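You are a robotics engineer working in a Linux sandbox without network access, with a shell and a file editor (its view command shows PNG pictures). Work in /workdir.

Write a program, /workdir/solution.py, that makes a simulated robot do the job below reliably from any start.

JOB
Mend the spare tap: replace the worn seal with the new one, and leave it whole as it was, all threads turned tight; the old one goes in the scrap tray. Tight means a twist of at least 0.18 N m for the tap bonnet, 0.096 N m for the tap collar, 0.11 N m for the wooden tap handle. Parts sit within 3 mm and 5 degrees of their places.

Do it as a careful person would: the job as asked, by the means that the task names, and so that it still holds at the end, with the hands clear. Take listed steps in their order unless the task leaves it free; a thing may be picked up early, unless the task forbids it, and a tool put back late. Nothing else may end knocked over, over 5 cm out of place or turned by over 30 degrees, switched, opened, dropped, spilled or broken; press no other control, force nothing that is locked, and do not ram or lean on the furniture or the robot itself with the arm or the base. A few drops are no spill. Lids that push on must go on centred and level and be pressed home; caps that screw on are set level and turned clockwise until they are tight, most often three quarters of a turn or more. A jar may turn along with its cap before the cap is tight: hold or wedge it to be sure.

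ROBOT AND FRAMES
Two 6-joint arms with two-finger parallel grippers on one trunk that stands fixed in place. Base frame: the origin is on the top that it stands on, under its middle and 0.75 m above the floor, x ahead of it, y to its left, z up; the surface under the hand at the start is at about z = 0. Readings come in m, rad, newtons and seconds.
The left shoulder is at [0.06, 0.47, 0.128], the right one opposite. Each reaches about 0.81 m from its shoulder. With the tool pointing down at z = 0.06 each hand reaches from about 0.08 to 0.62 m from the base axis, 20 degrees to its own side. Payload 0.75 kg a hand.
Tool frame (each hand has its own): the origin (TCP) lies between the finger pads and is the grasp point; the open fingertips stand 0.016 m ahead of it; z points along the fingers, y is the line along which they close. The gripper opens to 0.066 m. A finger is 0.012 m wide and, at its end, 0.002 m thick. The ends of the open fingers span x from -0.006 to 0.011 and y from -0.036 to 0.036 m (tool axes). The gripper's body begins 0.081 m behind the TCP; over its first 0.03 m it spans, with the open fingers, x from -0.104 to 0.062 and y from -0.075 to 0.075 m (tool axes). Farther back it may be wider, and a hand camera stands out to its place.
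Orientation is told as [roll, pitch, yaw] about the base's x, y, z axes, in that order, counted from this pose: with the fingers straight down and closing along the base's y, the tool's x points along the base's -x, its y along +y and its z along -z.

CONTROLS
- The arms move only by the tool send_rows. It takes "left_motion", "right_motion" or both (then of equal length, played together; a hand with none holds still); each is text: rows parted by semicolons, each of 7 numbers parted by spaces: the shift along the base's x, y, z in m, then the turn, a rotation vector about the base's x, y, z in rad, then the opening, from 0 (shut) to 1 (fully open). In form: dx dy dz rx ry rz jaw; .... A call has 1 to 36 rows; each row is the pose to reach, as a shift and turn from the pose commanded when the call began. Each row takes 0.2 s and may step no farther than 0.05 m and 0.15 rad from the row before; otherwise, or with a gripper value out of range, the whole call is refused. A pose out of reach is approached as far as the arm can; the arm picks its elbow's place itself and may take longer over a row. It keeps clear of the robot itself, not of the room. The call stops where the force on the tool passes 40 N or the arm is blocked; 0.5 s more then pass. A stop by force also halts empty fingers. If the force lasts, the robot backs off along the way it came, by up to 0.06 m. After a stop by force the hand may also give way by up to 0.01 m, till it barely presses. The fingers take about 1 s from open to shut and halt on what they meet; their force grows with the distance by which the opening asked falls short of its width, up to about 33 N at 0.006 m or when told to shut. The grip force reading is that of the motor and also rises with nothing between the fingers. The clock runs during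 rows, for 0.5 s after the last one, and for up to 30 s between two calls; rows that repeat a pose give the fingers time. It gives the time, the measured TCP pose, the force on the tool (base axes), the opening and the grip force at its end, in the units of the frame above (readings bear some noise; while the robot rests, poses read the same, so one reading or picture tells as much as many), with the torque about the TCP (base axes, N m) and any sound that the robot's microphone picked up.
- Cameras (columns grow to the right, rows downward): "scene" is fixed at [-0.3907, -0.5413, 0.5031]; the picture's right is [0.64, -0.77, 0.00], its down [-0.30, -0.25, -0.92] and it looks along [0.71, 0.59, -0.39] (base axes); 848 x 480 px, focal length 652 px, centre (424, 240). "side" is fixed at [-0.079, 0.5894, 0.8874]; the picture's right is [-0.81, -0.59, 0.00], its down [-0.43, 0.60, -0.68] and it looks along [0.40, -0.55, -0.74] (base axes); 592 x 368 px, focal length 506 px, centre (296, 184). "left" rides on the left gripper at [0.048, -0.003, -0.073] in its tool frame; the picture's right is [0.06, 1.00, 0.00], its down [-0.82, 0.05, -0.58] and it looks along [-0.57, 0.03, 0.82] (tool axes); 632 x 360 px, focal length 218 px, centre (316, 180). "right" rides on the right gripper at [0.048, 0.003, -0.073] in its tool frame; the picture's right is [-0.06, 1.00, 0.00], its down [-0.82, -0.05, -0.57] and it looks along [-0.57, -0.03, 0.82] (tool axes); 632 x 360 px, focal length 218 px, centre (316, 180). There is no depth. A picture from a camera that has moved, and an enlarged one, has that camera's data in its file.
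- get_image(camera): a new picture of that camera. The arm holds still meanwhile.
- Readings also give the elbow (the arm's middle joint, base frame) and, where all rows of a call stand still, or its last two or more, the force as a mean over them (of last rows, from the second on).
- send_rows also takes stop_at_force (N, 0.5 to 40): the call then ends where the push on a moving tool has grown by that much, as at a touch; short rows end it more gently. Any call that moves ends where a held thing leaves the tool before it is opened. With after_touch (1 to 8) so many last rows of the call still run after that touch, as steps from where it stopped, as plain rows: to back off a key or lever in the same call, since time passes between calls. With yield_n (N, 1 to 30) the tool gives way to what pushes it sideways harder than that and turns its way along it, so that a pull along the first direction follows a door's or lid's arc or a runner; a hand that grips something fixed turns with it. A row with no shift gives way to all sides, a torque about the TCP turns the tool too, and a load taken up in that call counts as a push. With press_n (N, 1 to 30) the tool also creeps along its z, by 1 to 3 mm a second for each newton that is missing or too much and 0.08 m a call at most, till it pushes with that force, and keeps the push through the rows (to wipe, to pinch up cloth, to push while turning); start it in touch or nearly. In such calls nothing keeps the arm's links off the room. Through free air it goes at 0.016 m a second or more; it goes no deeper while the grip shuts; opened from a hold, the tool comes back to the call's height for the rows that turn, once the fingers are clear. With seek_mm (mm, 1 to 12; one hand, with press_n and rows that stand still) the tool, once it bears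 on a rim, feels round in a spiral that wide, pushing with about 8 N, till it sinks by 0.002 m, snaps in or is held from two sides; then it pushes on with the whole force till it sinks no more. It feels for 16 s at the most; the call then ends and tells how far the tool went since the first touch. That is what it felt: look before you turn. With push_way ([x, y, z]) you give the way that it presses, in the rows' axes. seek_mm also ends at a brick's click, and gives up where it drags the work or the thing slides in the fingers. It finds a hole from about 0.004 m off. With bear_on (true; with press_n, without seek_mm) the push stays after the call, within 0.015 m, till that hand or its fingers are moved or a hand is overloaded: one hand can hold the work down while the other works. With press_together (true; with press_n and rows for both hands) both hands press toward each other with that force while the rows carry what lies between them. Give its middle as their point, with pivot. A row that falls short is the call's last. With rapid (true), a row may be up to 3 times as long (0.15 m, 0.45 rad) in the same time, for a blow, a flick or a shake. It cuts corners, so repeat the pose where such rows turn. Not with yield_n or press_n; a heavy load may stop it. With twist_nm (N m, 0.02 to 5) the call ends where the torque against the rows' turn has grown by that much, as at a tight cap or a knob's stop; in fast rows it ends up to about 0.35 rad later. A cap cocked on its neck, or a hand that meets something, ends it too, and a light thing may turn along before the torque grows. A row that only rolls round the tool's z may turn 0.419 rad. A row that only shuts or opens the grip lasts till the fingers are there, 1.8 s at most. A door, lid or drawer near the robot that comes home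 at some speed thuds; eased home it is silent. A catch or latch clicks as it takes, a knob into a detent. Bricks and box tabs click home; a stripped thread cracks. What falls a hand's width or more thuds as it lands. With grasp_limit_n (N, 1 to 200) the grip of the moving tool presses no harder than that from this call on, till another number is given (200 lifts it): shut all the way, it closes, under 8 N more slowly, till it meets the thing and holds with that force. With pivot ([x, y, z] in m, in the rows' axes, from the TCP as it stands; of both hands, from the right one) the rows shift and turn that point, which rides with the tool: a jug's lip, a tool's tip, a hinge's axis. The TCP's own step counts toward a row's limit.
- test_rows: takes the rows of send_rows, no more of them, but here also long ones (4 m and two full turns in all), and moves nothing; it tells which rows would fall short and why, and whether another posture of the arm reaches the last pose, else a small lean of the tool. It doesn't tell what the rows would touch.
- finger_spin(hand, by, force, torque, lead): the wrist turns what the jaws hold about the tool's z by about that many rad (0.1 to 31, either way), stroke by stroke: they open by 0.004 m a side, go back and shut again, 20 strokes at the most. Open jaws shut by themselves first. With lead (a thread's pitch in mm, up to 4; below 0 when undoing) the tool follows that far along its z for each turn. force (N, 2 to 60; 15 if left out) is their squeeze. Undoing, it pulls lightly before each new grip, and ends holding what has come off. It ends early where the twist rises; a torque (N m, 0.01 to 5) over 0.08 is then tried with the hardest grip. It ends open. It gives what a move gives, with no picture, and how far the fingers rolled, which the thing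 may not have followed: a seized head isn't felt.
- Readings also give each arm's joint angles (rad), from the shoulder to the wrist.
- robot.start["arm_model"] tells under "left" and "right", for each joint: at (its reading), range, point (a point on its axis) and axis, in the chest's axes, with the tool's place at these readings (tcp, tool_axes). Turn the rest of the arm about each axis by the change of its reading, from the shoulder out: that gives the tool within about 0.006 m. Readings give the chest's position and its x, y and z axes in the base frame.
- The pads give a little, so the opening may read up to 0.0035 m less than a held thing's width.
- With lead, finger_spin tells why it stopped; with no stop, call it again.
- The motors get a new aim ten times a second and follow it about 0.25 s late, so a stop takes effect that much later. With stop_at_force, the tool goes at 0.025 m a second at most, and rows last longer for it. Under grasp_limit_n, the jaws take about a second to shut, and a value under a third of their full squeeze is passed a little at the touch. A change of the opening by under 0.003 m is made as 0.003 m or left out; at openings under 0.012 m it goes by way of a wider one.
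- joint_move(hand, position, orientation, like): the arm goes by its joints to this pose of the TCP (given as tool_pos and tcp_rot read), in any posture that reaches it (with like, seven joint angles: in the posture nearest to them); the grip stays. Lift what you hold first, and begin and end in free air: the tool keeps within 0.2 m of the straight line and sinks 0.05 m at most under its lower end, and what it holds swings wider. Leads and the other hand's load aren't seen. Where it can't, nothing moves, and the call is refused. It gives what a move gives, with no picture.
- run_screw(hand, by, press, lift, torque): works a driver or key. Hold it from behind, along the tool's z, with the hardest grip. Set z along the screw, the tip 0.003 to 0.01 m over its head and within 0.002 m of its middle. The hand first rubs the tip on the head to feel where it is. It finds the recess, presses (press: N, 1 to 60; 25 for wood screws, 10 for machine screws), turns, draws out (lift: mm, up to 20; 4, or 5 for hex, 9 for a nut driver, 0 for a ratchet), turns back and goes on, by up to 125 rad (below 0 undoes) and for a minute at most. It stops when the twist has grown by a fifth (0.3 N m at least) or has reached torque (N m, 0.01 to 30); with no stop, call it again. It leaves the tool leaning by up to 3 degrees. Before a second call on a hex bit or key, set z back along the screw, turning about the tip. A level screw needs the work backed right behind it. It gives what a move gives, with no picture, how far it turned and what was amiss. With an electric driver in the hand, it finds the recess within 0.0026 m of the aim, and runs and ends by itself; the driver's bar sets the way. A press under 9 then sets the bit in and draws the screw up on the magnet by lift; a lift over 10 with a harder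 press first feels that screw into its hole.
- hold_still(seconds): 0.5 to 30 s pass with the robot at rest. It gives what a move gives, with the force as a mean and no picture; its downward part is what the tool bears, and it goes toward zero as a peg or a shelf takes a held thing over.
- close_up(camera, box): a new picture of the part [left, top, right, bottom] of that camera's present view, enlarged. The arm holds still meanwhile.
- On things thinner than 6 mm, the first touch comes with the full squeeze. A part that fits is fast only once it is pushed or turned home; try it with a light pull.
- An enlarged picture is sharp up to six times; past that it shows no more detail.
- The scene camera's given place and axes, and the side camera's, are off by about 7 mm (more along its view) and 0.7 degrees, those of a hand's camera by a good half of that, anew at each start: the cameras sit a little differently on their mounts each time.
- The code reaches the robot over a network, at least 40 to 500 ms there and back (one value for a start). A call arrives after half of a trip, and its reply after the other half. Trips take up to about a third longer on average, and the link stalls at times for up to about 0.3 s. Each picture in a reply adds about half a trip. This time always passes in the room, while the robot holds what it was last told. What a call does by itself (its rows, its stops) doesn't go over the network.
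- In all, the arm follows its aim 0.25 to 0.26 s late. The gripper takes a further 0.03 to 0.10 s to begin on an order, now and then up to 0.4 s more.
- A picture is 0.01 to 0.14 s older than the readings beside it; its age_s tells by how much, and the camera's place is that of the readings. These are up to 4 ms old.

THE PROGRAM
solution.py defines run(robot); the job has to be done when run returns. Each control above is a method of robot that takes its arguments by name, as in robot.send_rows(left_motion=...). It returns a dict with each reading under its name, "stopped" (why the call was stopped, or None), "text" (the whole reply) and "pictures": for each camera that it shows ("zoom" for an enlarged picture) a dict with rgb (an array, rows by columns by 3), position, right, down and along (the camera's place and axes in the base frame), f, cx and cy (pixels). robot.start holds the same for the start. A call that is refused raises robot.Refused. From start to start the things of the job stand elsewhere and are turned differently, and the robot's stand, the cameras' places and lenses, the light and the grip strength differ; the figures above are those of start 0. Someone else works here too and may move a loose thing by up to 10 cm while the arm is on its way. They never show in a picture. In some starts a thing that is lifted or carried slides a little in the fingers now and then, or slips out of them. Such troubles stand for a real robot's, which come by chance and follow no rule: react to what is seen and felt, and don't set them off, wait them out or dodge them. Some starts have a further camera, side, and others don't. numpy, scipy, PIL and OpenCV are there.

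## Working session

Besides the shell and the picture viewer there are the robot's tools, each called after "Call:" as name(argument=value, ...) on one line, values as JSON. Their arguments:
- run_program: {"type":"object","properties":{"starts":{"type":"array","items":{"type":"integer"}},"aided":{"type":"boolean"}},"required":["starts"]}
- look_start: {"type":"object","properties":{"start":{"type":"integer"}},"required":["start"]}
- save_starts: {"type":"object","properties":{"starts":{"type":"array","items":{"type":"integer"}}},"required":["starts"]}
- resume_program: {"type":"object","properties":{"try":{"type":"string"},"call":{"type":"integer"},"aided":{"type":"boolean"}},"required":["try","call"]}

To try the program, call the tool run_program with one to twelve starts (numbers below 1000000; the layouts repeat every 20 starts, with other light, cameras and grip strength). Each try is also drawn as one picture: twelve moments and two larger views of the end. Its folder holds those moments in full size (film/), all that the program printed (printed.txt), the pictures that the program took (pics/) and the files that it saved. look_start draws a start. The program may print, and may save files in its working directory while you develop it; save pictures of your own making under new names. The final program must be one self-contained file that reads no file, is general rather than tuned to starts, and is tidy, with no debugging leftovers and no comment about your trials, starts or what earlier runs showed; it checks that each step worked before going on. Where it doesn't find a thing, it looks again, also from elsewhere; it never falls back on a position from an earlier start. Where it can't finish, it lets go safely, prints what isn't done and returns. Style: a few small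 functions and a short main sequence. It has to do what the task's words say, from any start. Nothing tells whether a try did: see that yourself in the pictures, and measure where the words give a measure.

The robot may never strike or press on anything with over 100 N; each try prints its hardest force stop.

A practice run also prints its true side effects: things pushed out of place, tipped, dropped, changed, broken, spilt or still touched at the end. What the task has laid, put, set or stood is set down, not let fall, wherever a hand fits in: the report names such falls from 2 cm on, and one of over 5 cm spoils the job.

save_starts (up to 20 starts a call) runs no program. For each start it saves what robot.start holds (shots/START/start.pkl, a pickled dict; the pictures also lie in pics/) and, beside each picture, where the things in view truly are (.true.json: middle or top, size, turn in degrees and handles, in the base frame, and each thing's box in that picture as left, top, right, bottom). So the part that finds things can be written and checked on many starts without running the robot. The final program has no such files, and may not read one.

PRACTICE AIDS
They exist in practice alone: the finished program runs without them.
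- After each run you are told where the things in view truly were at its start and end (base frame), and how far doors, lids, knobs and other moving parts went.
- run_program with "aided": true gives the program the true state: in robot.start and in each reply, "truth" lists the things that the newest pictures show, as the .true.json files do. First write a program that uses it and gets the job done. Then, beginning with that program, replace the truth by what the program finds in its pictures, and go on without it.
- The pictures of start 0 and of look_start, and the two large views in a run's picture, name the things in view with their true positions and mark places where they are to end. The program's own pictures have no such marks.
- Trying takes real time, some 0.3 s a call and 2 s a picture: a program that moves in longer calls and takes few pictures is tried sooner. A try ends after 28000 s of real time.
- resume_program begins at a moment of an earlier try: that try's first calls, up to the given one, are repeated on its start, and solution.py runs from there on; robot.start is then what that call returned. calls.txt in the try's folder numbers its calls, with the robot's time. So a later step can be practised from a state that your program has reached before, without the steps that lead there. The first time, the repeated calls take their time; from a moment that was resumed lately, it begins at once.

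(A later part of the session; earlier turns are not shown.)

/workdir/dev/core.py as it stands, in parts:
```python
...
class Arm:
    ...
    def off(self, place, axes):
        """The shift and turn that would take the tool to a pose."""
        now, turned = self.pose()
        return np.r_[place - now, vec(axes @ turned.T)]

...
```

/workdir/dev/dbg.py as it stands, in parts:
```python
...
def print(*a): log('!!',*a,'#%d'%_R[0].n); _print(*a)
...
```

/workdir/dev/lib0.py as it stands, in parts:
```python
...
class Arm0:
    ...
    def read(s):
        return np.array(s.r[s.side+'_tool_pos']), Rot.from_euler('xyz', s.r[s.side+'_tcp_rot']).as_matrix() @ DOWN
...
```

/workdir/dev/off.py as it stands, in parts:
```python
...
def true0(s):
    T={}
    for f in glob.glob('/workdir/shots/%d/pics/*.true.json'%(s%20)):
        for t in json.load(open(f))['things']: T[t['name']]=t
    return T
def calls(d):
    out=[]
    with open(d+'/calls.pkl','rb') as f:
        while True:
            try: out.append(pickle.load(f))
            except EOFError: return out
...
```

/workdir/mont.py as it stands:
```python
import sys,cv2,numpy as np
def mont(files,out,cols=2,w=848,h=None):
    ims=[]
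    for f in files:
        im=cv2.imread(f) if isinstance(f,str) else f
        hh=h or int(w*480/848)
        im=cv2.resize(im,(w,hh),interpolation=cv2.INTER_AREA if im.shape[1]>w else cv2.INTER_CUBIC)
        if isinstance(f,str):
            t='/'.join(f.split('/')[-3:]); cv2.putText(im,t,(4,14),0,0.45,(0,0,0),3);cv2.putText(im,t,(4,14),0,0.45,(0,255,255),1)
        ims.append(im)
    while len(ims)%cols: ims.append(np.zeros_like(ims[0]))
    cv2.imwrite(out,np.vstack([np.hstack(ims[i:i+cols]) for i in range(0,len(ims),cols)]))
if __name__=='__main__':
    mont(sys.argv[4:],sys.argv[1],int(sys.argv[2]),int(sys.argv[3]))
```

```bash
cd /workdir; cat dev/vision.py dev/calib.py; cat dev/dbg.py dev/fault.py; cat dev/off.py
```

```text
# Fitting outlines to pictures

def half_way(shape):
    return (shape[0][0][1] + shape[0][-1][1]) / 2000


def outline(shape, eye):
    """Short pieces (middles and spans, m) of the edges that a turned shape shows to an eye, in the shape's own frame."""
    profile, rims, eye = np.array(shape[0], float), shape[1], eye * 1000
    toward, far = np.arctan2(eye[1], eye[0]), max(norm(eye[:2]), 1e-6)
    (r, z), (dr, dz) = profile[:-1].T, np.diff(profile, axis=0).T
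    grazing = np.arccos(np.clip((r + dr / (dz + 1e-9) * (eye[2] - z)) / far, -1, 1))
    grazing = np.r_[np.pi * (eye[2] < z[0]), grazing, np.pi * (eye[2] > profile[-1, 1])]
    lines = []
    for k, side in itertools.product(range(len(r)), (-1, 1)):
        if 0 < grazing[k + 1] < np.pi:
            radii, heights = np.linspace(profile[k], profile[k + 1], int(dz[k] / 1.5) + 2).T
            lines.append(radii[:, None] * heading(toward + side * grazing[k + 1]) + heights[:, None] * UP)
    arcs = [(*corner, *sorted(grazing[k:k + 2])) for k, corner in enumerate(profile) if tuple(corner) not in rims]
    for (radius, height, first, last), side in itertools.product(arcs + [(*rim, 0, np.pi) for rim in rims], (-1, 1)):
        angles = toward + side * np.linspace(first, last, int((last - first) * radius) + 1)
        lines.append(radius * heading(angles) + height * UP)
    points = np.concatenate([(line[1:] + line[:-1]) / 2 for line in lines])
    spans = np.concatenate([np.diff(line, axis=0) for line in lines])
    probes = points[:, None] + unit(eye - points)[:, None] * np.geomspace(0.7, 100, 24)[:, None]
    hidden = (norm(probes[..., :2]) < np.interp(probes[..., 2], profile[:, 1], profile[:, 0], 0, 0) - 0.1).any(1)
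    return points[~hidden] / 1000, spans[~hidden] / 1000


def edge_field(view, blur):
    """Direction of the colour edges as a doubled angle, weighted by how clear they are."""
    smooth = cv2.GaussianBlur(np.sqrt(view.rgb.astype(np.float32) + 10), (0, 0), blur)
    gx, gy = (cv2.Sobel(smooth, -1, k, 1 - k) * blur / 8 for k in (1, 0))
    field = np.dstack([(gx * gx - gy * gy).sum(2), (2 * gx * gy).sum(2)])
    size = np.sqrt(norm(field))[..., None] + 1e-6
    return (field / size / (size + 0.15)).astype(np.float32)


def sample(image, pixels):
    return cv2.remap(image, pixels.astype(np.float32), None, cv2.INTER_LINEAR)


def edge_match(view, field, shape, poses, axes):
    """How well a shape's outline lies on the edges, from 0 to 1, for poses given as place of its middle and small tilt."""
    middle, half = poses[:, :3].mean(0), half_way(shape)
    points, spans = outline(shape, (view.place - middle) @ axes + half * UP)
    points, spans = (points - half * UP) @ axes.T, spans @ axes.T
    pixels = view.pixel(middle + points)
    u, v = (view.pixel(middle + points + spans) - pixels).T
    length = np.hypot(u, v) + 1e-9
    weight = view.shows(middle + points) / length
    found = sample(field, view.pixel(poses[:, None, :3] + points + np.cross(poses[:, None, 3:], points)))
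    return found.reshape(len(poses), -1) @ (np.c_[v * v - u * u, -2 * u * v] * weight[:, None]).ravel() / (weight @ length ** 2 + 1)


def fit(views, shape, guess, span, axes=STANDING, lean=0.0):
    """Foot, axes and score of a shape that lies within span (x, y, z) of a guess and may be tilted a little from its axes."""
    span, random, half = np.array(span, float), np.random.default_rng(0), half_way(shape)
    step, middle = max(0.001, span.max() / 18, lean * half), guess + half * axes[:, 2]
    counts = 2 * np.ceil(span / step / [1, 1, 2]).astype(int) + 1
    poses = np.stack(np.meshgrid(*map(np.linspace, middle - span, middle + span, counts), 0, 0, 0), -1).reshape(-1, 6)
    for size in np.geomspace(step, 0.0001, 4):
        fields = [edge_field(view, max(0.9, 0.35 * size * view.scale(middle))) for view in views]
        jitter = np.r_[np.eye(6)[:3] * np.r_[span > 0, 0, 0, 0], np.c_[np.zeros((2, 3)), axes.T[:2]] * lean / step] * size / 2
        for _ in range(3):
            scores = np.mean([edge_match(view, field, shape, poses, axes) for view, field in zip(views, fields)], 0)
            best = poses[np.argsort(-scores)[:12]]
            steps = random.normal(size=(300, 12)) @ (best - best[0]) / 3 + random.normal(size=(300, 5)) @ jitter * random.random((300, 1))
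            poses = np.r_[best[:1], best[0] + steps]
            poses[:, :3] = np.clip(poses[:, :3], middle - span - step, middle + span + step)
    axes = rot(best[0, 3:]) @ axes
    return best[0, :3] - half * axes[:, 2], axes, scores.max()


def wire(corners):
    """Points (m) along the line through some corners (mm)."""
    corners = np.array(corners) / 1000
    return np.concatenate([np.linspace(a, b, int(norm(b - a) / 0.004) + 1, endpoint=False) for a, b in zip(corners, corners[1:])])


def wire_match(view, field, points):
    """How well the line through some points lies on the edges."""
    pixels = view.pixel(points)
    u, v = unit(np.gradient(pixels, axis=0)).T
    return ((sample(field, pixels[None])[0] * np.c_[v * v - u * u, -2 * u * v]).sum(1) * view.shows(points)).mean()


# Correcting an arm's readings

# Poses to look round from: bearing and distance from the shoulder, height, roll, pitch and yaw.
SURVEY = [(0.00, 0.22, 0.36, 0.1, 0.0, -1.0), (0.30, 0.22, 0.36, 0.0, 0.2, -1.7), (0.30, 0.32, 0.36, 0.0, 0.0, -1.3),
          (0.75, 0.36, 0.32, 0.0, 0.0, 0.0), (0.40, 0.30, 0.33, 0.45, -0.25, 0.3), (0.55, 0.18, 0.31, 0.1, -0.45, -0.6),
          (1.10, 0.18, 0.34, 0.3, 0.0, -0.2), (1.40, 0.30, 0.31, -0.3, -0.3, 0.2), (1.35, 0.46, 0.32, 0.3, -0.4, -0.7),
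          (1.15, 0.43, 0.30, 0.0, 0.1, 0.0), (1.05, 0.52, 0.33, 0.5, -0.1, 0.3), (1.05, 0.34, 0.31, -0.2, -0.45, 1.1),
          (0.80, 0.24, 0.30, -0.15, 0.2, 0.7), (0.50, 0.22, 0.36, 0.2, -0.3, 1.2), (0.55, 0.38, 0.32, 0.15, -0.1, 1.6),
          (0.80, 0.32, 0.31, 0.4, 0.25, 0.6), (0.95, 0.27, 0.31, 0.0, 0.0, 0.2)]
# Edges of a finger's inner face (x and z in the tool's frame), the fingers in a picture, and likely sizes of the errors.
FINGER_EDGES = np.array([[[18.1, -24], [12.1, 0]], [[8.1, 16], [-1.3, 16]], [[-1.3, 16], [-5.8, -9]]]) / 1000
FINGER_PIXELS = np.array([[[0, 165], [275, 110], [200, 360], [0, 360]], [[632, 155], [365, 108], [440, 360], [632, 360]]])
SPREAD = np.array([1e-4, .02, .02, .03, .03, .05, .005, .005, .005, .005, .005, .005, .005])


def features(view):
    """Rays to the corners and specks in a view, and marks to know them by."""
    mask = cv2.fillPoly(np.full(view.rgb.shape[:2], 255, np.uint8), FINGER_PIXELS, 0)
    sift = cv2.SIFT_create(1200, contrastThreshold=0.01, enable_precise_upscale=True)
    points, marks = sift.detectAndCompute(cv2.cvtColor(view.rgb, cv2.COLOR_RGB2GRAY), mask)
    if len(points) < 2:
        raise Trouble("the camera shows nothing")
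    flat = (np.array([p.pt for p in points]) - view.centre) / view.f
    return np.c_[flat, np.ones(len(flat))], np.sqrt(marks / marks.sum(1, keepdims=True))


def pair_up(views):
    """For pairs of views, the rays that lead to the same points."""
    found, pairs = [features(view) for view in views], []
    for i, j in itertools.combinations(range(len(views)), 2):
        near = cv2.BFMatcher().knnMatch(found[i][1], found[j][1], k=2)
        good = np.array([(a.queryIdx, a.trainIdx) for a, b in near if a.distance < 0.7 * b.distance])
        if len(good) >= 20:
            a, b = found[i][0][good[:, 0]], found[j][0][good[:, 1]]
            _, kept = cv2.findEssentialMat(a[:, :2], b[:, :2], np.eye(3), cv2.USAC_MAGSAC, 0.999, 1 / views[i].f)
            if kept is not None and kept.sum() >= 15:
                pairs.append((i, j, a[kept.ravel() > 0], b[kept.ravel() > 0]))
    if len(pairs) < 5:
        raise Trouble("the pictures have too little in common")
    return pairs


def ray_gaps(first, second, a, b):
    """By how many pixels paired rays from two views miss each other."""
    a, b, base = a @ first.axes.T, b @ second.axes.T, second.place - first.place
    slopes = np.c_[(np.cross(b, base) @ first.axes)[:, :2], (np.cross(base, a) @ second.axes)[:, :2]]
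    return first.f * (np.cross(a, b) @ base) / norm(slopes)


def sweep(arm):
    """Pictures of the arm's half of the table from many sides, each with the arm's Jacobian."""
    shots = []
    arm.grip(SPAN)
    for bearing, reach, z, roll, pitch, yaw in SURVEY:
        arm.go(at(arm.shoulder + reach * heading(arm.sign * bearing), z),
               rot([arm.sign * roll, pitch, 0]) @ upright(arm.sign * yaw))
        arm.look()
        shots.append((arm.picture, arm.jacobian()))
    return shots


def fingertips_seen(view, field):
    """The middles of the open fingers' ends in the tool's frame, and the pixels where a map of edges shows them."""
    shifts = np.stack(np.meshgrid(*[np.arange(-12, 12, 0.2)] * 2), -1).reshape(-1, 1, 2)
    tips, pixels = FINGERTIPS + [[0, -SPAN / 2, 0], [0, SPAN / 2, 0]], []
    for tip in tips:
        score = 0
        for first, last in view.pixel(np.insert(FINGER_EDGES, 1, tip[1], axis=2)):
            u, v = unit(last - first)
            score = score + sample(field, np.linspace(first, last, 14)[1:-1] + shifts).sum(1) @ [v * v - u * u, -2 * u * v]
        pixels.append(view.pixel(tip) + shifts[score.argmax(), 0])
    return tips, np.array(pixels)


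def calibrate(arm, shots):
    """Find the errors of the joints and of the camera's mount that make the pictures agree with each other and with the fingers."""
    pairs = pair_up([arm.view(*shot) for shot in shots])
    field = np.mean([edge_field(View(picture), 1.1) for picture, _ in shots], 0)

    def own_view():
        return View(shots[0][0], *arm.camera(np.zeros(3), np.eye(3)))

    def misfit(scaled, weight):
        arm.errors = scaled * SPREAD
        views = [arm.view(*shot) for shot in shots]
        gaps = np.concatenate([ray_gaps(views[i], views[j], a, b) for i, j, a, b in pairs]) / 0.4
        return np.r_[np.sign(gaps) * np.sqrt(np.log1p(gaps ** 2)), scaled, weight * (own_view().pixel(tips) - pixels).ravel()]

    for weight in (0, 30, 30, 30):
        tips, pixels = fingertips_seen(own_view(), field)
        arm.errors = least_squares(misfit, arm.errors / SPREAD, args=[weight]).x * SPREAD


import pickle, time, base64, zlib, traceback, sys
np.set_printoptions(precision=4, suppress=True, linewidth=200)
def log(*a):
    with open('log.txt','a') as f: _print(*a,file=f)
_print=print
def print(*a): log('!!',*a,'#%d'%_R[0].n); _print(*a)
_n=[0]; _step=['']; STATE=None; STOP=None; FAULT=None; _R=[None]; _W={}
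def keep(name,v,**kw):
    _n[0]+=1
    d={k:x for k,x in vars(v).items() if k in('f','centre','place','axes','tool','gap')}; d.update(kw)
    d['jpg']=cv2.imencode('.jpg',v.rgb[...,::-1],[1,93])[1]
    pickle.dump(d,open('v%03d_%s.pkl'%(_n[0],name),'wb')); return v
def truth(r):
    return {t['name']:t for t in r.get('truth',[])}
def tl(robot,*names):
    return ' '.join('%s %s %s/%s'%(n.split()[-1] if 'seal' not in n else n.replace(' seal',''),(np.array(t.get('centre',t.get('top')))*1000).round().astype(int).tolist(),t['yaw'],t.get('tilt')) for n,t in robot.T.items() if any(n.endswith(k) for k in names))
def who():
    f,out=sys._getframe(2),[]
    while f and f.f_code.co_name!='persist':
        if f.f_code.co_name not in('shift','go','nudge','<genexpr>','sight','g'): out.append(f.f_code.co_name)
        f=f.f_back
    return '<'.join(out[:3])
_send=Arm.send
def send(arm,rows,**kw):
    w=who()
    if FAULT: FAULT(arm,w,rows)
    try: _send(arm,rows,**kw)
    finally:
        p,R=arm.pose()
        log(' .',w,'#%d'%arm.robot.n,'p',(p*1000).round(1),'t',np.degrees(R[:2,2]).round(1),'gap %.1f'%(arm.get('finger_gap')*1000),'F',arm.get('force'),'T',arm.get('torque')[2],'q6 %.2f'%arm.wrist(),arm.stopped[:70],*[l[:60] for l in arm.reply['text'].split('\n') if 'heard' in l or 'out of reach' in l])
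Arm.send=send
class Proxy:
    def __init__(s,robot,n=0): s._r,s.n,s.start,s.Refused=robot,n,robot.start,robot.Refused; s.T=truth(robot.start)
    def __getattr__(s,k):
        def f(**kw):
            s.n+=1; r=getattr(s._r,k)(**kw); s.T.update(truth(r)); s.clock=r.get('clock',0)
            with open('calls.pkl','ab') as f: pickle.dump((s.n,k,kw,{a:b for a,b in r.items() if a!='pictures'}),f)
            return r
        return f
PARTS={p.name:p for p in(WORN,SEAL,WASHER,BONNET,COLLAR,HANDLE)}
def _slim(p): return dict(p,rgb=np.zeros((*p['rgb'].shape[:2],0),np.uint8))
def _enc(v):
    if isinstance(v,Part): return ('PART',v.name)
    if isinstance(v,np.ndarray) and v.ndim==3 and v.size>1e5: return ('IMG',cv2.imencode('.jpg',v,[1,92])[1])
    if isinstance(v,np.ndarray) and v.ndim==2 and v.size>1e5: return ('RED',np.clip(v,0,255).astype(np.uint8))
    if isinstance(v,list): return [_enc(x) for x in v]
    if isinstance(v,dict): return {_enc(k):_enc(x) for k,x in v.items()}
    return v
def _dec(v):
    if isinstance(v,tuple) and len(v)==2 and isinstance(v[0],str): return PARTS[v[1]] if v[0]=='PART' else cv2.imdecode(v[1],1) if v[0]=='IMG' else v[1].astype(np.float32)
    if isinstance(v,list): return [_dec(x) for x in v]
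    if isinstance(v,dict): return {_dec(k):_dec(x) for k,x in v.items()}
    return v
def checkpoint(k,name,attempt):
    arms={}
    for arm in _W.values():
        d={a:_enc(v) for a,v in vars(arm).items() if a not in('robot','picture','reply')}
        d['picture']=_slim(arm.picture); d['reply']={a:v for a,v in arm.reply.items() if a not in('pictures','arm_model','truth','text')}; arms[arm.side]=d
    robot=_R[0]
    open('cp_%02d%s_%s_call%d.txt'%(k,'r'*attempt,name,robot.n),'w').write("STATE='%s'\n"%base64.b64encode(zlib.compress(pickle.dumps((k,attempt,arms,robot.n,{c:_slim(p) for c,p in robot.start['pictures'].items()},robot.T)))).decode())
_k=[0,0,0]
_persist,_finish,_let_go,_pick,_locate=persist,finish,let_go,pick,locate
def finish(arm,part):
    if _k[0]>=_k[1]: _finish(arm,part)
def let_go(arm,part):
    if sys._getframe(1).f_code.co_name=='persist': checkpoint(_k[0],_step[0],1)
    _let_go(arm,part)
def locate(arm,part):
    if _k[2]: _k[2]=0; raise Trouble('resumed')
    return _locate(arm,part)
def pick(arm,part,*a):
    _pick(arm,part,*a); log('   picked',tl(arm.robot,'stand',part.name.split()[-1]))
def persist(arm,step,part):
    _k[0]+=1
    if _k[0]<_k[1]: return True
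    _step[0]=step.__name__+'_'+part.name.split()[-1]
    if _step[0]==STOP: raise SystemExit
    checkpoint(_k[0],_step[0],0)
    log('==',_step[0],'call',arm.robot.n,'t',arm.reply['clock'])
    try: return _persist(arm,step,part)
    finally: log('   truth',tl(arm.robot,'stand',part.name.split()[-1]))
_fit=fit
def fit(views,shape,guess,span,axes=np.eye(3),lean=0.0):
    p,A,sc=_fit(views,shape,guess,span,axes,lean)
    w=who()
    if len(views)<3:
        if len(views)>1: keep(_step[0],views[1],shape=shape,fit=p,fit_axes=A,guess=guess,score=sc,who=w,span=span)
        keep(_step[0],views[0],shape=shape,fit=p,fit_axes=A,guess=guess,score=sc,who=w,span=span)
        log('    fit v%03d'%_n[0],w.split('<')[0],(p*1000).round(1),'d',((p-guess)*1000).round(1),'s %.2f'%sc,'tool',(views[0].tool[1].T@(p-views[0].tool[0])*1000).round(1),np.degrees(A[:2,2]).round(1) if lean else '')
    return p,A,sc
_take_stock=take_stock
def take_stock(arm,part):
    try: _take_stock(arm,part)
    finally: cv2.imwrite('map%d_%s.png'%(arm.robot.n,arm.side),arm.ground[...,::-1]); log('   stock',len(arm.stack),arm.tap,'facing',None if arm.facing is None else round(np.degrees(np.arctan2(arm.facing[1,0],arm.facing[0,0]))-90),tl(arm.robot,'stand',part.name))
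_Worker=Worker
def Worker(robot,side,stack):
    if not STATE: arm=_Worker(robot,side,stack)
    else:
        k,attempt,arms,robot.n,cams,robot.T=pickle.loads(zlib.decompress(base64.b64decode(STATE)))
        robot.start=dict(robot.start,pictures=cams); _k[1]=k; _k[2]=attempt
        arm=_Worker.__new__(_Worker); vars(arm).update(_dec(arms[side])); arm.robot=robot; stack[:]=arm.stack; arm.stack=stack
    _W[side]=arm; return arm
_run=run
def run(robot):
    _R[0]=Proxy(robot)
    try: _run(_R[0]); log('== end',_R[0].n)
    except SystemExit: print('stopped')
    except Exception: log(traceback.format_exc()); print(traceback.format_exc()[-400:])

NEAR,ANY=0.15,0.4
_plan={}
def FAULT(arm,w,rows):
    if not arm.holds() or not w.startswith('follow') or arm.tap is None: return
    if 'rng' not in _plan: _plan['rng']=np.random.default_rng(int(arm.robot.start['pictures']['scene']['position'][0]*1e5)%9973+arm.robot.n)
    rng=_plan['rng']; key=(_step[0],arm.attempt)
    if key not in _plan:
        u=rng.random()*(1 if arm.attempt==0 else 1e3)
        _plan[key]=['near',rng.uniform(.025,.13)] if u<NEAR else ['any',rng.uniform(.1,.7)] if u<NEAR+ANY else ['none',0]
    plan=_plan[key]; p=arm.pose()[0]; last=p
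    for k,row in enumerate(rows):
        q=p+row[:3]; a,b=norm((last-arm.tap)[:2]),norm((q-arm.tap)[:2])
        if plan[0]=='any': plan[1]-=norm(q-last)
        if plan[0]=='any' and plan[1]<0 or plan[0]=='near' and (a-plan[1])*(b-plan[1])<0:
            log('!! FAULT',plan,'to tap %.3f z %.3f'%(b,q[2])); plan[0]='none'
            jaw=(arm.get('finger_gap')+0.012)/SPAN; rs=list(rows[:k+2])+[rows[min(k+1,len(rows)-1)]]
            arm.motion=lambda rows:{arm.side+'_motion':'; '.join(' '.join('%.5f'%v for v in(*r,0 if i<k else jaw)) for i,r in enumerate(rows))}
            arm.jaw=jaw
            try: _send(arm,rs)
            finally: del arm.motion
            arm.jaw=0; _send(arm,[np.zeros(6)]*3)
            return
        last=q
import glob,sys,json
for f in ('core','vision','calib','maps','job'): exec(open('/workdir/dev/%s.py'%f).read())
import pickle,time
np.set_printoptions(precision=4, suppress=True, linewidth=200)
sys.path.insert(0,'/workdir')
from mont import mont
log=print
def lv(f):
    v=View.__new__(View); vars(v).update(pickle.load(open(f,'rb'))); v.name=f
    if hasattr(v,'jpg'): v.rgb=cv2.imdecode(v.jpg,1)[...,::-1].copy()
    if not hasattr(v,'gap'): v.gap=.066
    return v
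def lvs(p): return [lv(f) for f in sorted(glob.glob(p+'.pkl'))]
def draw(v,shape,p,axes=np.eye(3),im=None,col=(255,0,255),k=1):
    if im is None: im=cv2.resize(np.ascontiguousarray(v.rgb[...,::-1]),None,fx=k,fy=k,interpolation=cv2.INTER_CUBIC)
    pts,_=outline(shape,(v.place-p)@axes)
    pts=pts[v.shows(p+pts@axes.T)]
    for u in v.pixel(p+pts@axes.T): cv2.circle(im,tuple(int(round(x*16)) for x in np.clip((u+.5)*k-.5,-1e4,1e4)),16,col,-1,cv2.LINE_AA,4)
    return im
def true0(s):
    T={}
    for f in glob.glob('/workdir/shots/%d/pics/*.true.json'%(s%20)):
        for t in json.load(open(f))['things']: T[t['name']]=t
    return T
def calls(d):
    out=[]
    with open(d+'/calls.pkl','rb') as f:
        while True:
            try: out.append(pickle.load(f))
            except EOFError: return out
def show(v):
    im=draw(v,v.shape,v.fit,v.fit_axes) if hasattr(v,'fit') else np.ascontiguousarray(v.rgb[...,::-1])
    t='/'.join(v.name.split('/')[-2:])[:-4]+(' %.2f'%v.score if hasattr(v,'score') else '')
    cv2.putText(im,t,(4,18),0,0.6,(0,0,0),4);cv2.putText(im,t,(4,18),0,0.6,(0,255,255),1);return im
class _Rb: pass
def picture(d,name):
    p=json.load(open('%s/pics/%s.json'%(d,name))); p['rgb']=cv2.imread('%s/pics/%s.png'%(d,name))[...,::-1].copy(); return p
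def sweeps(d):
    """[(arm, shots, first call)] for each sweep of a run"""
    rb=_Rb(); rb.start=pickle.load(open('/workdir/shots/0/start.pkl','rb')); rb.start=dict(rb.start,pictures={s:picture(d,'000_'+s) for s in('left','right')})
    names=sorted((f.split('/')[-1][:-5] for f in glob.glob(d+'/pics/*.json') if '/000_' not in f),key=lambda s:int(s.split('_')[0]))
    C=calls(d); out=[]; cur=[]; i=0; arms={}
    for n,k,kw,r in C:
        if k=='send_rows': last=r
        if k in('get_image','close_up'):
            name=names[i]; i+=1
            if k=='get_image':
                if cur and n!=cur[-1][0]+2: cur=[]
                cur.append((n,kw['camera'],name,last))
                if len(cur)==len(SURVEY): out.append(cur); cur=[]
    res=[]
    for cur in out:
        side=cur[0][1]; shots=[]
        if side not in arms: arms[side]=Worker(rb,side,[])
        arm=arms[side]
        for n,_,name,r in cur:
            arm.reply=r; p=picture(d,name)
            if not shots and not hasattr(arm,'m0'):
                place,axes=arm.reading(); arm.mount=arm.m0=axes.T@(p['position']-place),axes.T@camera_axes(p)
            shots.append((p,arm.jacobian()))
        res.append((arm,shots,cur[0][0],arm.get('finger_gap')))
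    return res
```

```bash
cd /workdir; ls runs | grep 040; ls runs/040_start273 | grep -v '^v[0-9]' | head -50; grep -n '!!' runs/040_start273/log.txt | cut -c1-200; grep -n '!!' runs/040_start271/log.txt | cut -c1-200; python3 dev/near.py 0.035 runs/040_*
```

```text
040_start260
040_start262
040_start263
040_start264
040_start266
040_start267
040_start268
040_start271
040_start273
040_start276
040_start278
040_start287
calls.pkl
calls.txt
cp_01_park_handle_call9.txt
cp_02_park_collar_call142.txt
cp_03_park_bonnet_call228.txt
cp_04_park_washer_call315.txt
cp_05_scrap_seal_call368.txt
cp_05r_scrap_seal_call447.txt
cp_06_mount_seal_call576.txt
cp_06r_mount_seal_call607.txt
cp_07_mount_washer_call799.txt
cp_07r_mount_washer_call836.txt
cp_08_mount_bonnet_call949.txt
cp_09_mount_collar_call1068.txt
cp_09r_mount_collar_call1103.txt
cp_10_mount_handle_call1310.txt
cp_10r_mount_handle_call1343.txt
cp_10r_mount_handle_call1431.txt
cp_10r_mount_handle_call1432.txt
cp_10r_mount_handle_call1433.txt
cp_10r_mount_handle_call1434.txt
cp_10r_mount_handle_call1435.txt
cp_10r_mount_handle_call1436.txt
cp_10r_mount_handle_call1437.txt
cp_10r_mount_handle_call1438.txt
film
film.png
log.txt
map1146_right.png
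map1384_right.png
map407_left.png
map48_right.png
map490_left.png
map651_right.png
map877_right.png
pics
printed.txt
solution.py
415:!! FAULT ['near', 0.050295010345583466] to tap 0.060 z 0.199
416:!! worn seal: the fingers are empty #447
1060:!! FAULT ['near', 0.05589970776579942] to tap 0.037 z 0.205
1061:!! new seal: the fingers are empty #607
1271:!! FAULT ['any', np.float64(-0.009220765927058828)] to tap 0.414 z 0.212
1272:!! washer: the fingers are empty #836
1525:!! FAULT ['any', np.float64(-0.008576258422918235)] to tap 0.037 z 0.205
1526:!! collar: the fingers are empty #1103
1749:!! FAULT ['any', np.float64(-0.007225815121144685)] to tap 0.365 z 0.220
1750:!! handle: the fingers are empty #1343
1842:!! handle: the arm was blocked (forearm on something outside) #1431
1844:!! handle: the arm was blocked (forearm on something outside) #1432
1846:!! handle: the arm was blocked (forearm on something outside) #1433
1848:!! handle: the arm was blocked (forearm on something outside) #1434
1850:!! handle: the arm was blocked (forearm on something outside) #1435
1852:!! handle: the arm was blocked (forearm on something outside) #1436
1854:!! handle: the arm was blocked (hand on something outside) #1437
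1856:!! handle: the arm was blocked #1438
1858:!! handle: the arm was blocked (hand on something outside) #1439
1860:!! Not done: mount the handle #1439
1862:!! right arm: the arm was blocked (hand on something outside) #1440
1864:!! right arm: the arm was blocked (hand on something outside) #1441
1866:!! right arm: the arm was blocked (hand on something outside) #1442
108:!! FAULT ['any', np.float64(-0.00959019426647522)] to tap 0.479 z 0.105
110:!! handle: the force on the tool passed its limit at 48 N (the readings are from after the stop) #126
483:!! FAULT ['near', 0.08631113087019679] to tap 0.098 z 0.202
484:!! worn seal: the fingers are empty #534
675:!! FAULT ['near', 0.09948244121603725] to tap 0.097 z 0.206
676:!! new seal: the fingers are empty #673
858:!! FAULT ['any', np.float64(-0.0015606542246731428)] to tap 0.510 z 0.204
859:!! washer: the fingers are empty #982
1101:!! FAULT ['any', np.float64(-0.01776296714015793)] to tap 0.405 z 0.211
1102:!! collar: the fingers are empty #1238
1258:!! FAULT ['near', 0.12456831198789073] to tap 0.106 z 0.214
1259:!! handle: the fingers are empty #1409
1350:!! handle: the arm was blocked (forearm on something outside) #1497
1352:!! handle: the arm was blocked (forearm on something outside) #1498
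1354:!! handle: the arm was blocked #1499
1356:!! handle: the arm was blocked (forearm on something outside) #1500
1358:!! handle: the arm was blocked (forearm on something outside) #1501
1360:!! handle: the arm was blocked (hand on something outside) #1502
1362:!! handle: the arm was blocked (hand on something outside) #1503
1364:!! handle: the arm was blocked #1504
1366:!! handle: the arm was blocked (hand on something outside) #1505
1368:!! Not done: mount the handle #1505
1370:!! right arm: the arm was blocked (hand on something outside) #1506
1372:!! right arm: the arm was blocked (hand on something outside) #1507
1374:!! right arm: the arm was blocked (hand on something outside) #1508
040_start260 min 62 
040_start262 min 69 
040_start263 min 67 
040_start264 min 45 
040_start266 min 81 
040_start267 min 44 
040_start268 min 83 
040_start271 min 85 
040_start273 min 62 
040_start276 min 83 
040_start278 min 87 
040_start287 min 4 #203 r settle<centre<clasp 4 box0; #199 r slide<approach<pick 7 box0
```

```bash
cd /workdir; sed -n '1800,1868p' runs/040_start273/log.txt | cut -c1-210; python3 - <<'E'
exec(open('/workdir/dev/off.py').read())
for n,k,kw,r in calls('runs/040_start273'):
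    if 1424<=n<=1434 and k=='send_rows':
        print(n,r['right_joint angles'],r['right_elbow'],r['right_tool_pos'])
        if n==1431: print(r['text'][:900])
print({k:v for k,v in true0(13).items() if 'leaf' in k})
print(list(true0(13)))
E
```

```text
    fit v1261 stance [ 368.  -375.7    7.4] d [ 40.    7.4 -12.1] s 0.23 tool [-71.   34.1 328.9] [-13.  -55.3]
    fit v1263 stance [ 366.6 -379.2    8.5] d [ 50.6   2.3 -11. ] s 0.19 tool [-69.4  31.1 327.1] [ -9.8 -53.7]
    fit v1265 stance [ 368.4 -372.4   -1.7] d [ 64.5  10.7 -21.2] s 0.15 tool [-70.4  35.8 338.5] [  9.5 -55.7]
    fit v1267 stance [ 234.5 -347.8    0.5] d [-58.3  39.9 -19. ] s 0.09 tool [ 57.2  80.6 322. ] [ 28.7 -49.1]
    fit v1269 stance [ 250.1 -443.3    7.6] d [-33.  -48.2 -11.9] s 0.12 tool [ 52.7 -13.7 299.7] [ 46.2 -33.9]
    fit v1271 stance [ 295.1 -437.9   18. ] d [ 19.3 -33.1  -1.5] s 0.17 tool [  6.4 -13.6 296.9] [ 50.5 -22.6]
    fit v1273 stance [ 295.1 -438.5   15.5] d [ 24.  -22.5  -4. ] s 0.22 tool [  6.9 -14.6 299.2] [ 53.1 -17.9]
    fit v1275 stance [ 299.4 -443.7   11.5] d [-0.1 -0.   0.1] s 0.72 tool [  3.9 -21.  302.8] [41.5 39.3]
 . grip<inspect<approach #1393 p [ 249.8 -403.1  310.3] t [13.  -7.1] gap 63.5 F [-0.8 -1.2 -0.7] T 0.0 q6 0.34 
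 . follow<travel<inspect #1394 p [ 232.1 -433.6  202.8] t [24.6 26.7] gap 63.5 F [0.  1.  1.3] T -0.06 q6 -1.38 
 . follow<travel<inspect #1395 p [ 235.7 -439.1  160.7] t [26.4 26. ] gap 63.5 F [-0.2 -0.1  2.2] T 0.03 q6 -1.52 
 . follow<travel<inspect #1396 p [ 293.7 -388.7   71.7] t [27.2 25.7] gap 63.5 F [ 0.5 -0.2  1.3] T 0.05 q6 -1.65 
    fit v1276 inspect [ 299.  -444.7    9. ] d [-0.4 -1.  -2.5] s 0.83 tool [ 67.4 -42.7  24.4] 
 . inspect<approach<pick #1399 p [ 327.3 -412.9   51.3] t [26.6 25.7] gap 63.5 F [-1.4  0.6  0. ] T 0.03 q6 -1.92 
    fit v1278 inspect [ 299.3 -444.8    8.1] d [ 0.3 -0.  -0.9] s 0.79 tool [60.2 -3.6  5.8] 
 . settle<approach<pick #1401 p [ 328.3 -414.    52.4] t [26.5 25.5] gap 63.5 F [ 0.2  0.1 -2.8] T 0.03 q6 -1.89 
 . settle<approach<pick #1402 p [ 330.7 -414.5   54. ] t [27.  25.3] gap 63.5 F [ 0.6 -0.2 -1.7] T 0.08 q6 -1.90 
 . slide<approach<pick #1403 p [ 332.6 -413.1   51.1] t [26.8 25.4] gap 63.5 F [-2.9 -0.3  0. ] T 0.11 q6 -1.92 
 . slide<approach<pick #1404 p [ 335.7 -410.9   47.5] t [26.8 25.4] gap 63.5 F [-2.3 -1.4  0.5] T 0.09 q6 -1.95 
 . slide<approach<pick #1405 p [ 338.  -409.3   43.5] t [26.9 25.4] gap 63.5 F [-1.8 -0.7  0.2] T 0.09 q6 -1.99 
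 . slide<approach<pick #1406 p [ 339.8 -405.9   38.8] t [26.9 25.6] gap 63.5 F [-2.5 -0.3  1.1] T 0.09 q6 -2.03 
 . slide<approach<pick #1407 p [ 342.3 -403.4   34.1] t [26.5 25.3] gap 63.5 F [-2.5  0.3  1. ] T 0.06 q6 -2.04 
 . slide<approach<pick #1408 p [ 344.9 -400.9   29.6] t [26.6 25.4] gap 63.5 F [-2.7  0.   0.5] T 0.07 q6 -2.09 
 . slide<approach<pick #1409 p [ 349.  -399.    25.8] t [27.1 25.5] gap 63.5 F [-3.5 -1.3  1.3] T 0.06 q6 -2.16 
 . slide<approach<pick #1410 p [ 348.6 -398.2   25. ] t [26.7 25.2] gap 63.5 F [-2.1  0.   0.1] T 0.04 q6 -2.15 
 . grip<clasp<pick #1411 p [ 349.1 -398.4   25.1] t [26.6 25.2] gap 38.5 F [-2.4  0.6 -0.2] T 0.01 q6 -2.13 
 . settle<centre<clasp #1412 p [ 350.7 -397.7   25.2] t [27.1 25.2] gap 38.5 F [ 1.1 -0.1  1.5] T -0.02 q6 -2.18 
 . settle<centre<clasp #1413 p [ 349.8 -396.7   24.1] t [27.1 25.1] gap 38.5 F [ 2.5 -0.4 -0.7] T 0.03 q6 -2.16 
    fit v1279 centre [ 299.8 -444.5    8.2] d [0.5 0.3 0.1] s 0.78 tool [ 63.1  -0.2 -32.2] 
 . grip<clasp<pick #1415 p [ 349.7 -396.6   24.1] t [27.2 25.2] gap 28.3 F [ 1.8 -1.3  0.7] T 0.04 q6 -2.17 
 . relax<clasp<pick #1416 p [ 349.3 -396.7   24.2] t [27.1 25. ] gap 28.3 F [ 1.3 -1.2 -0.8] T 0.03 q6 -2.17 
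 . slide<pick<pick #1417 p [ 349.4 -396.5   27.6] t [26.9 25.1] gap 28.3 F [-0.4  0.3 -2.5] T -0.03 q6 -2.12 
 . slide<pick<pick #1418 p [ 350.2 -397.5   31.1] t [26.9 25.2] gap 28.3 F [-0.3  0.1 -3.2] T -0.09 q6 -2.10 
 . slide<pick<pick #1419 p [ 349.5 -397.1   33.7] t [26.8 25.6] gap 28.3 F [-0.3  1.  -2.6] T -0.06 q6 -2.06 
 . slide<pick<pick #1420 p [ 350.6 -397.2   35.9] t [27.1 25.4] gap 28.3 F [ 0.1 -0.3 -2.6] T 0.01 q6 -2.05 
   picked stand [173, -86, 76] -58.0/0 handle [340, -409, 24] -32.0/86
 . follow<rise<cheapest #1421 p [ 297.1 -449.1  125. ] t [27.  25.3] gap 28.3 F [ 0.1  0.1 -3. ] T -0.03 q6 -1.59 
 . follow<rise<cheapest #1422 p [ 295.3 -451.3  202.6] t [26.9 25. ] gap 28.3 F [ 1.   0.9 -2.9] T -0.07 q6 -1.35 
 . follow<travel<set_down #1428 p [ 309.8 -458.1  212.3] t [ 0.6 -2.9] gap 28.3 F [-2.9 -0.1 -2.9] T 0.0 q6 0.02 
 . follow<travel<set_down #1429 p [ 311.2 -486.4  210.2] t [ 0.4 -0.2] gap 28.3 F [ 0.3 -0.3  1.4] T -0.01 q6 0.03 
 . follow<travel<set_down #1430 p [ 435.  -542.7  203.9] t [32.3 32.2] gap 28.3 F [-3.1  1.9  1.8] T 0.01 q6 -2.63 
 . follow<travel<set_down #1431 p [ 435.5 -546.6  139.7] t [32.3 32.1] gap 28.3 F [-0.7  1.   1.4] T 0.05 q6 -2.82 stopped in row 5 (right hand): the arm was blocked (forearm on somethi
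!! handle: the arm was blocked (forearm on something outside) #1431
 . follow<rise<cheapest #1432 p [ 428.1 -539.7  140.2] t [30.  34.1] gap 28.3 F [-1.6  0.   1. ] T 0.05 q6 -2.85 stopped in row 3 (right hand): the arm was blocked (forearm on somethi
!! handle: the arm was blocked (forearm on something outside) #1432
 . follow<rise<cheapest #1433 p [ 421.2 -532.9  139.3] t [27.9 36.1] gap 28.3 F [ 0.8 -0.8 -1.2] T 0.06 q6 -2.88 stopped in row 3 (right hand): the arm was blocked (forearm on somethi
!! handle: the arm was blocked (forearm on something outside) #1433
 . follow<rise<cheapest #1434 p [ 415.3 -527.7  138.9] t [26.  37.5] gap 28.3 F [ 1.2 -0.7 -0.3] T 0.08 q6 -2.90 stopped in row 3 (right hand): the arm was blocked (forearm on somethi
!! handle: the arm was blocked (forearm on something outside) #1434
 . follow<rise<cheapest #1435 p [ 409.7 -523.1  138.2] t [24.1 39. ] gap 28.3 F [-1.3 -0.4  0. ] T 0.07 q6 -2.92 stopped in row 3 (right hand): the arm was blocked (forearm on somethi right hand out of reach, a
!! handle: the arm was blocked (forearm on something outside) #1435
 . follow<rise<cheapest #1436 p [ 405.  -519.5  136.5] t [22.8 40.1] gap 28.3 F [0.4 0.  0.3] T 0.11 q6 -2.93 stopped in row 3 (right hand): the arm was blocked (forearm on somethi right hand out of reach, appr
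!! handle: the arm was blocked (forearm on something outside) #1436
 . follow<rise<cheapest #1437 p [ 400.7 -515.5  134.7] t [21.1 41.4] gap 28.3 F [-0.7  0.9  1.2] T 0.02 q6 -2.94 stopped in row 3 (right hand): the arm was blocked (hand on something  right hand out of reach, a
!! handle: the arm was blocked (hand on something outside) #1437
 . follow<rise<cheapest #1438 p [ 396.7 -512.6  133.5] t [19.6 42.5] gap 28.3 F [ 1.3 -0.1 -0.1] T 0.08 q6 -2.95 stopped in row 3 (right hand): the arm was blocked; the commanded pose right hand out of reach, a
!! handle: the arm was blocked #1438
 . follow<rise<cheapest #1439 p [ 392.1 -509.   131.8] t [17.9 43.7] gap 28.3 F [0.6 0.  0.5] T 0.07 q6 -2.97 stopped in row 3 (right hand): the arm was blocked (hand on something  right hand out of reach, appr
!! handle: the arm was blocked (hand on something outside) #1439
   truth stand [173, -86, 76] -58.0/0 handle [407, -497, 110] 45.0/9
!! Not done: mount the handle #1439
 . follow<rise<cheapest #1440 p [ 388.6 -506.6  130.3] t [16.7 44.5] gap 28.3 F [-0.9 -0.2 -0.5] T 0.06 q6 -2.97 stopped in row 3 (right hand): the arm was blocked (hand on something  right hand out of reach, a
!! right arm: the arm was blocked (hand on something outside) #1440
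 . follow<rise<cheapest #1441 p [ 385.2 -504.8  129.2] t [15.5 45.2] gap 28.3 F [ 0.5 -0.6  0.1] T 0.06 q6 -2.98 stopped in row 3 (right hand): the arm was blocked (hand on something  right hand out of reach, a
!! right arm: the arm was blocked (hand on something outside) #1441
 . follow<rise<cheapest #1442 p [ 380.9 -502.8  127.2] t [13.9 46.1] gap 28.3 F [ 0.3 -0.1  0.3] T 0.06 q6 -2.98 stopped in row 3 (right hand): the arm was blocked (hand on something  right hand out of reach, a
!! right arm: the arm was blocked (hand on something outside) #1442
== end 1442
1428 [0.089, -0.358, 0.0, 1.981, -0.028, 1.492, 0.023] [0.0109, -0.4742, 0.43] [0.3151, -0.453, 0.2149]
1429 [-0.063, -0.353, 0.0, 1.981, 0.019, 1.485, 0.03] [0.013, -0.4671, 0.4302] [0.3173, -0.4821, 0.2131]
1430 [-0.614, 0.527, 0.0, 2.197, 2.033, 2.082, -2.63] [0.225, -0.5871, 0.357] [0.4404, -0.5473, 0.2039]
1431 [-0.623, 0.747, 0.0, 2.126, 1.941, 2.143, -2.82] [0.2611, -0.6141, 0.3079] [0.4409, -0.5506, 0.1386]
clock: 1894.1
left_tool_pos: [0.2881, 0.4769, 0.321]
left_tcp_rot: [0.021, -0.06, 0.056]
left_force: [0.1, 0.4, 0.4]
left_torque: [0.02, -0.02, 0.02]
left_finger_gap: 0.0421
left_grasp_force: 0.1
left_joint angles: [-0.009, -0.422, 0.0, 1.674, -0.024, 1.833, 0.04]
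left_elbow: [-0.0091, 0.469, 0.4258]
right_tool_pos: [0.4409, -0.5506, 0.1386]
right_tcp_rot: [3.131, -0.923, -2.368]
right_force: [-0.7, 1.0, 1.4]
right_torque: [0.03, -0.05, 0.05]
right_finger_gap: 0.0283
right_grasp_force: 33.3
right_joint angles: [-0.623, 0.747, 0.0, 2.126, 1.941, 2.143, -2.82]
right_elbow: [0.2611, -0.6141, 0.3079]
right joints allow a turn about the tool's z of: [5.76, -0.175]
the right forearm leant on something, up to 35 N
chest position: [0.0001, -0.0, 0.1279]
chest axes: [[1.0, 0.0, 0.0001], [0.0, 1.0, -0.0003], [-0.0001, 0.0003, 1.0]]
hardest press of base, trunk or arm so far: 35 N
stops so far: 1
s
1432 [-0.621, 0.749, 0.0, 2.126, 1.881, 2.162, -2.85] [0.261, -0.6142, 0.307] [0.4337, -0.5434, 0.139]
1433 [-0.62, 0.749, 0.0, 2.124, 1.824, 2.173, -2.882] [0.2618, -0.6141, 0.3069] [0.4269, -0.5363, 0.138]
1434 [-0.62, 0.749, 0.0, 2.122, 1.775, 2.183, -2.902] [0.2618, -0.6141, 0.3069] [0.4211, -0.5309, 0.1376]
{'spare tap leaflet': {'name': 'spare tap leaflet', 'centre': [0.497, -0.128, 0.133], 'size': [0.42, 0.193, 0.265], 'yaw': -89.0, 'tilt': 0, 'foot_top_z': [0.0, 0.265], 'box': [36, 151, 318, 360]}}
['spare tap stand', 'new seal', 'tap bonnet', 'tap collar', 'wooden tap handle', 'tap scrap', 'scrap tray', 'spare tap leaflet', 'seal board']
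```

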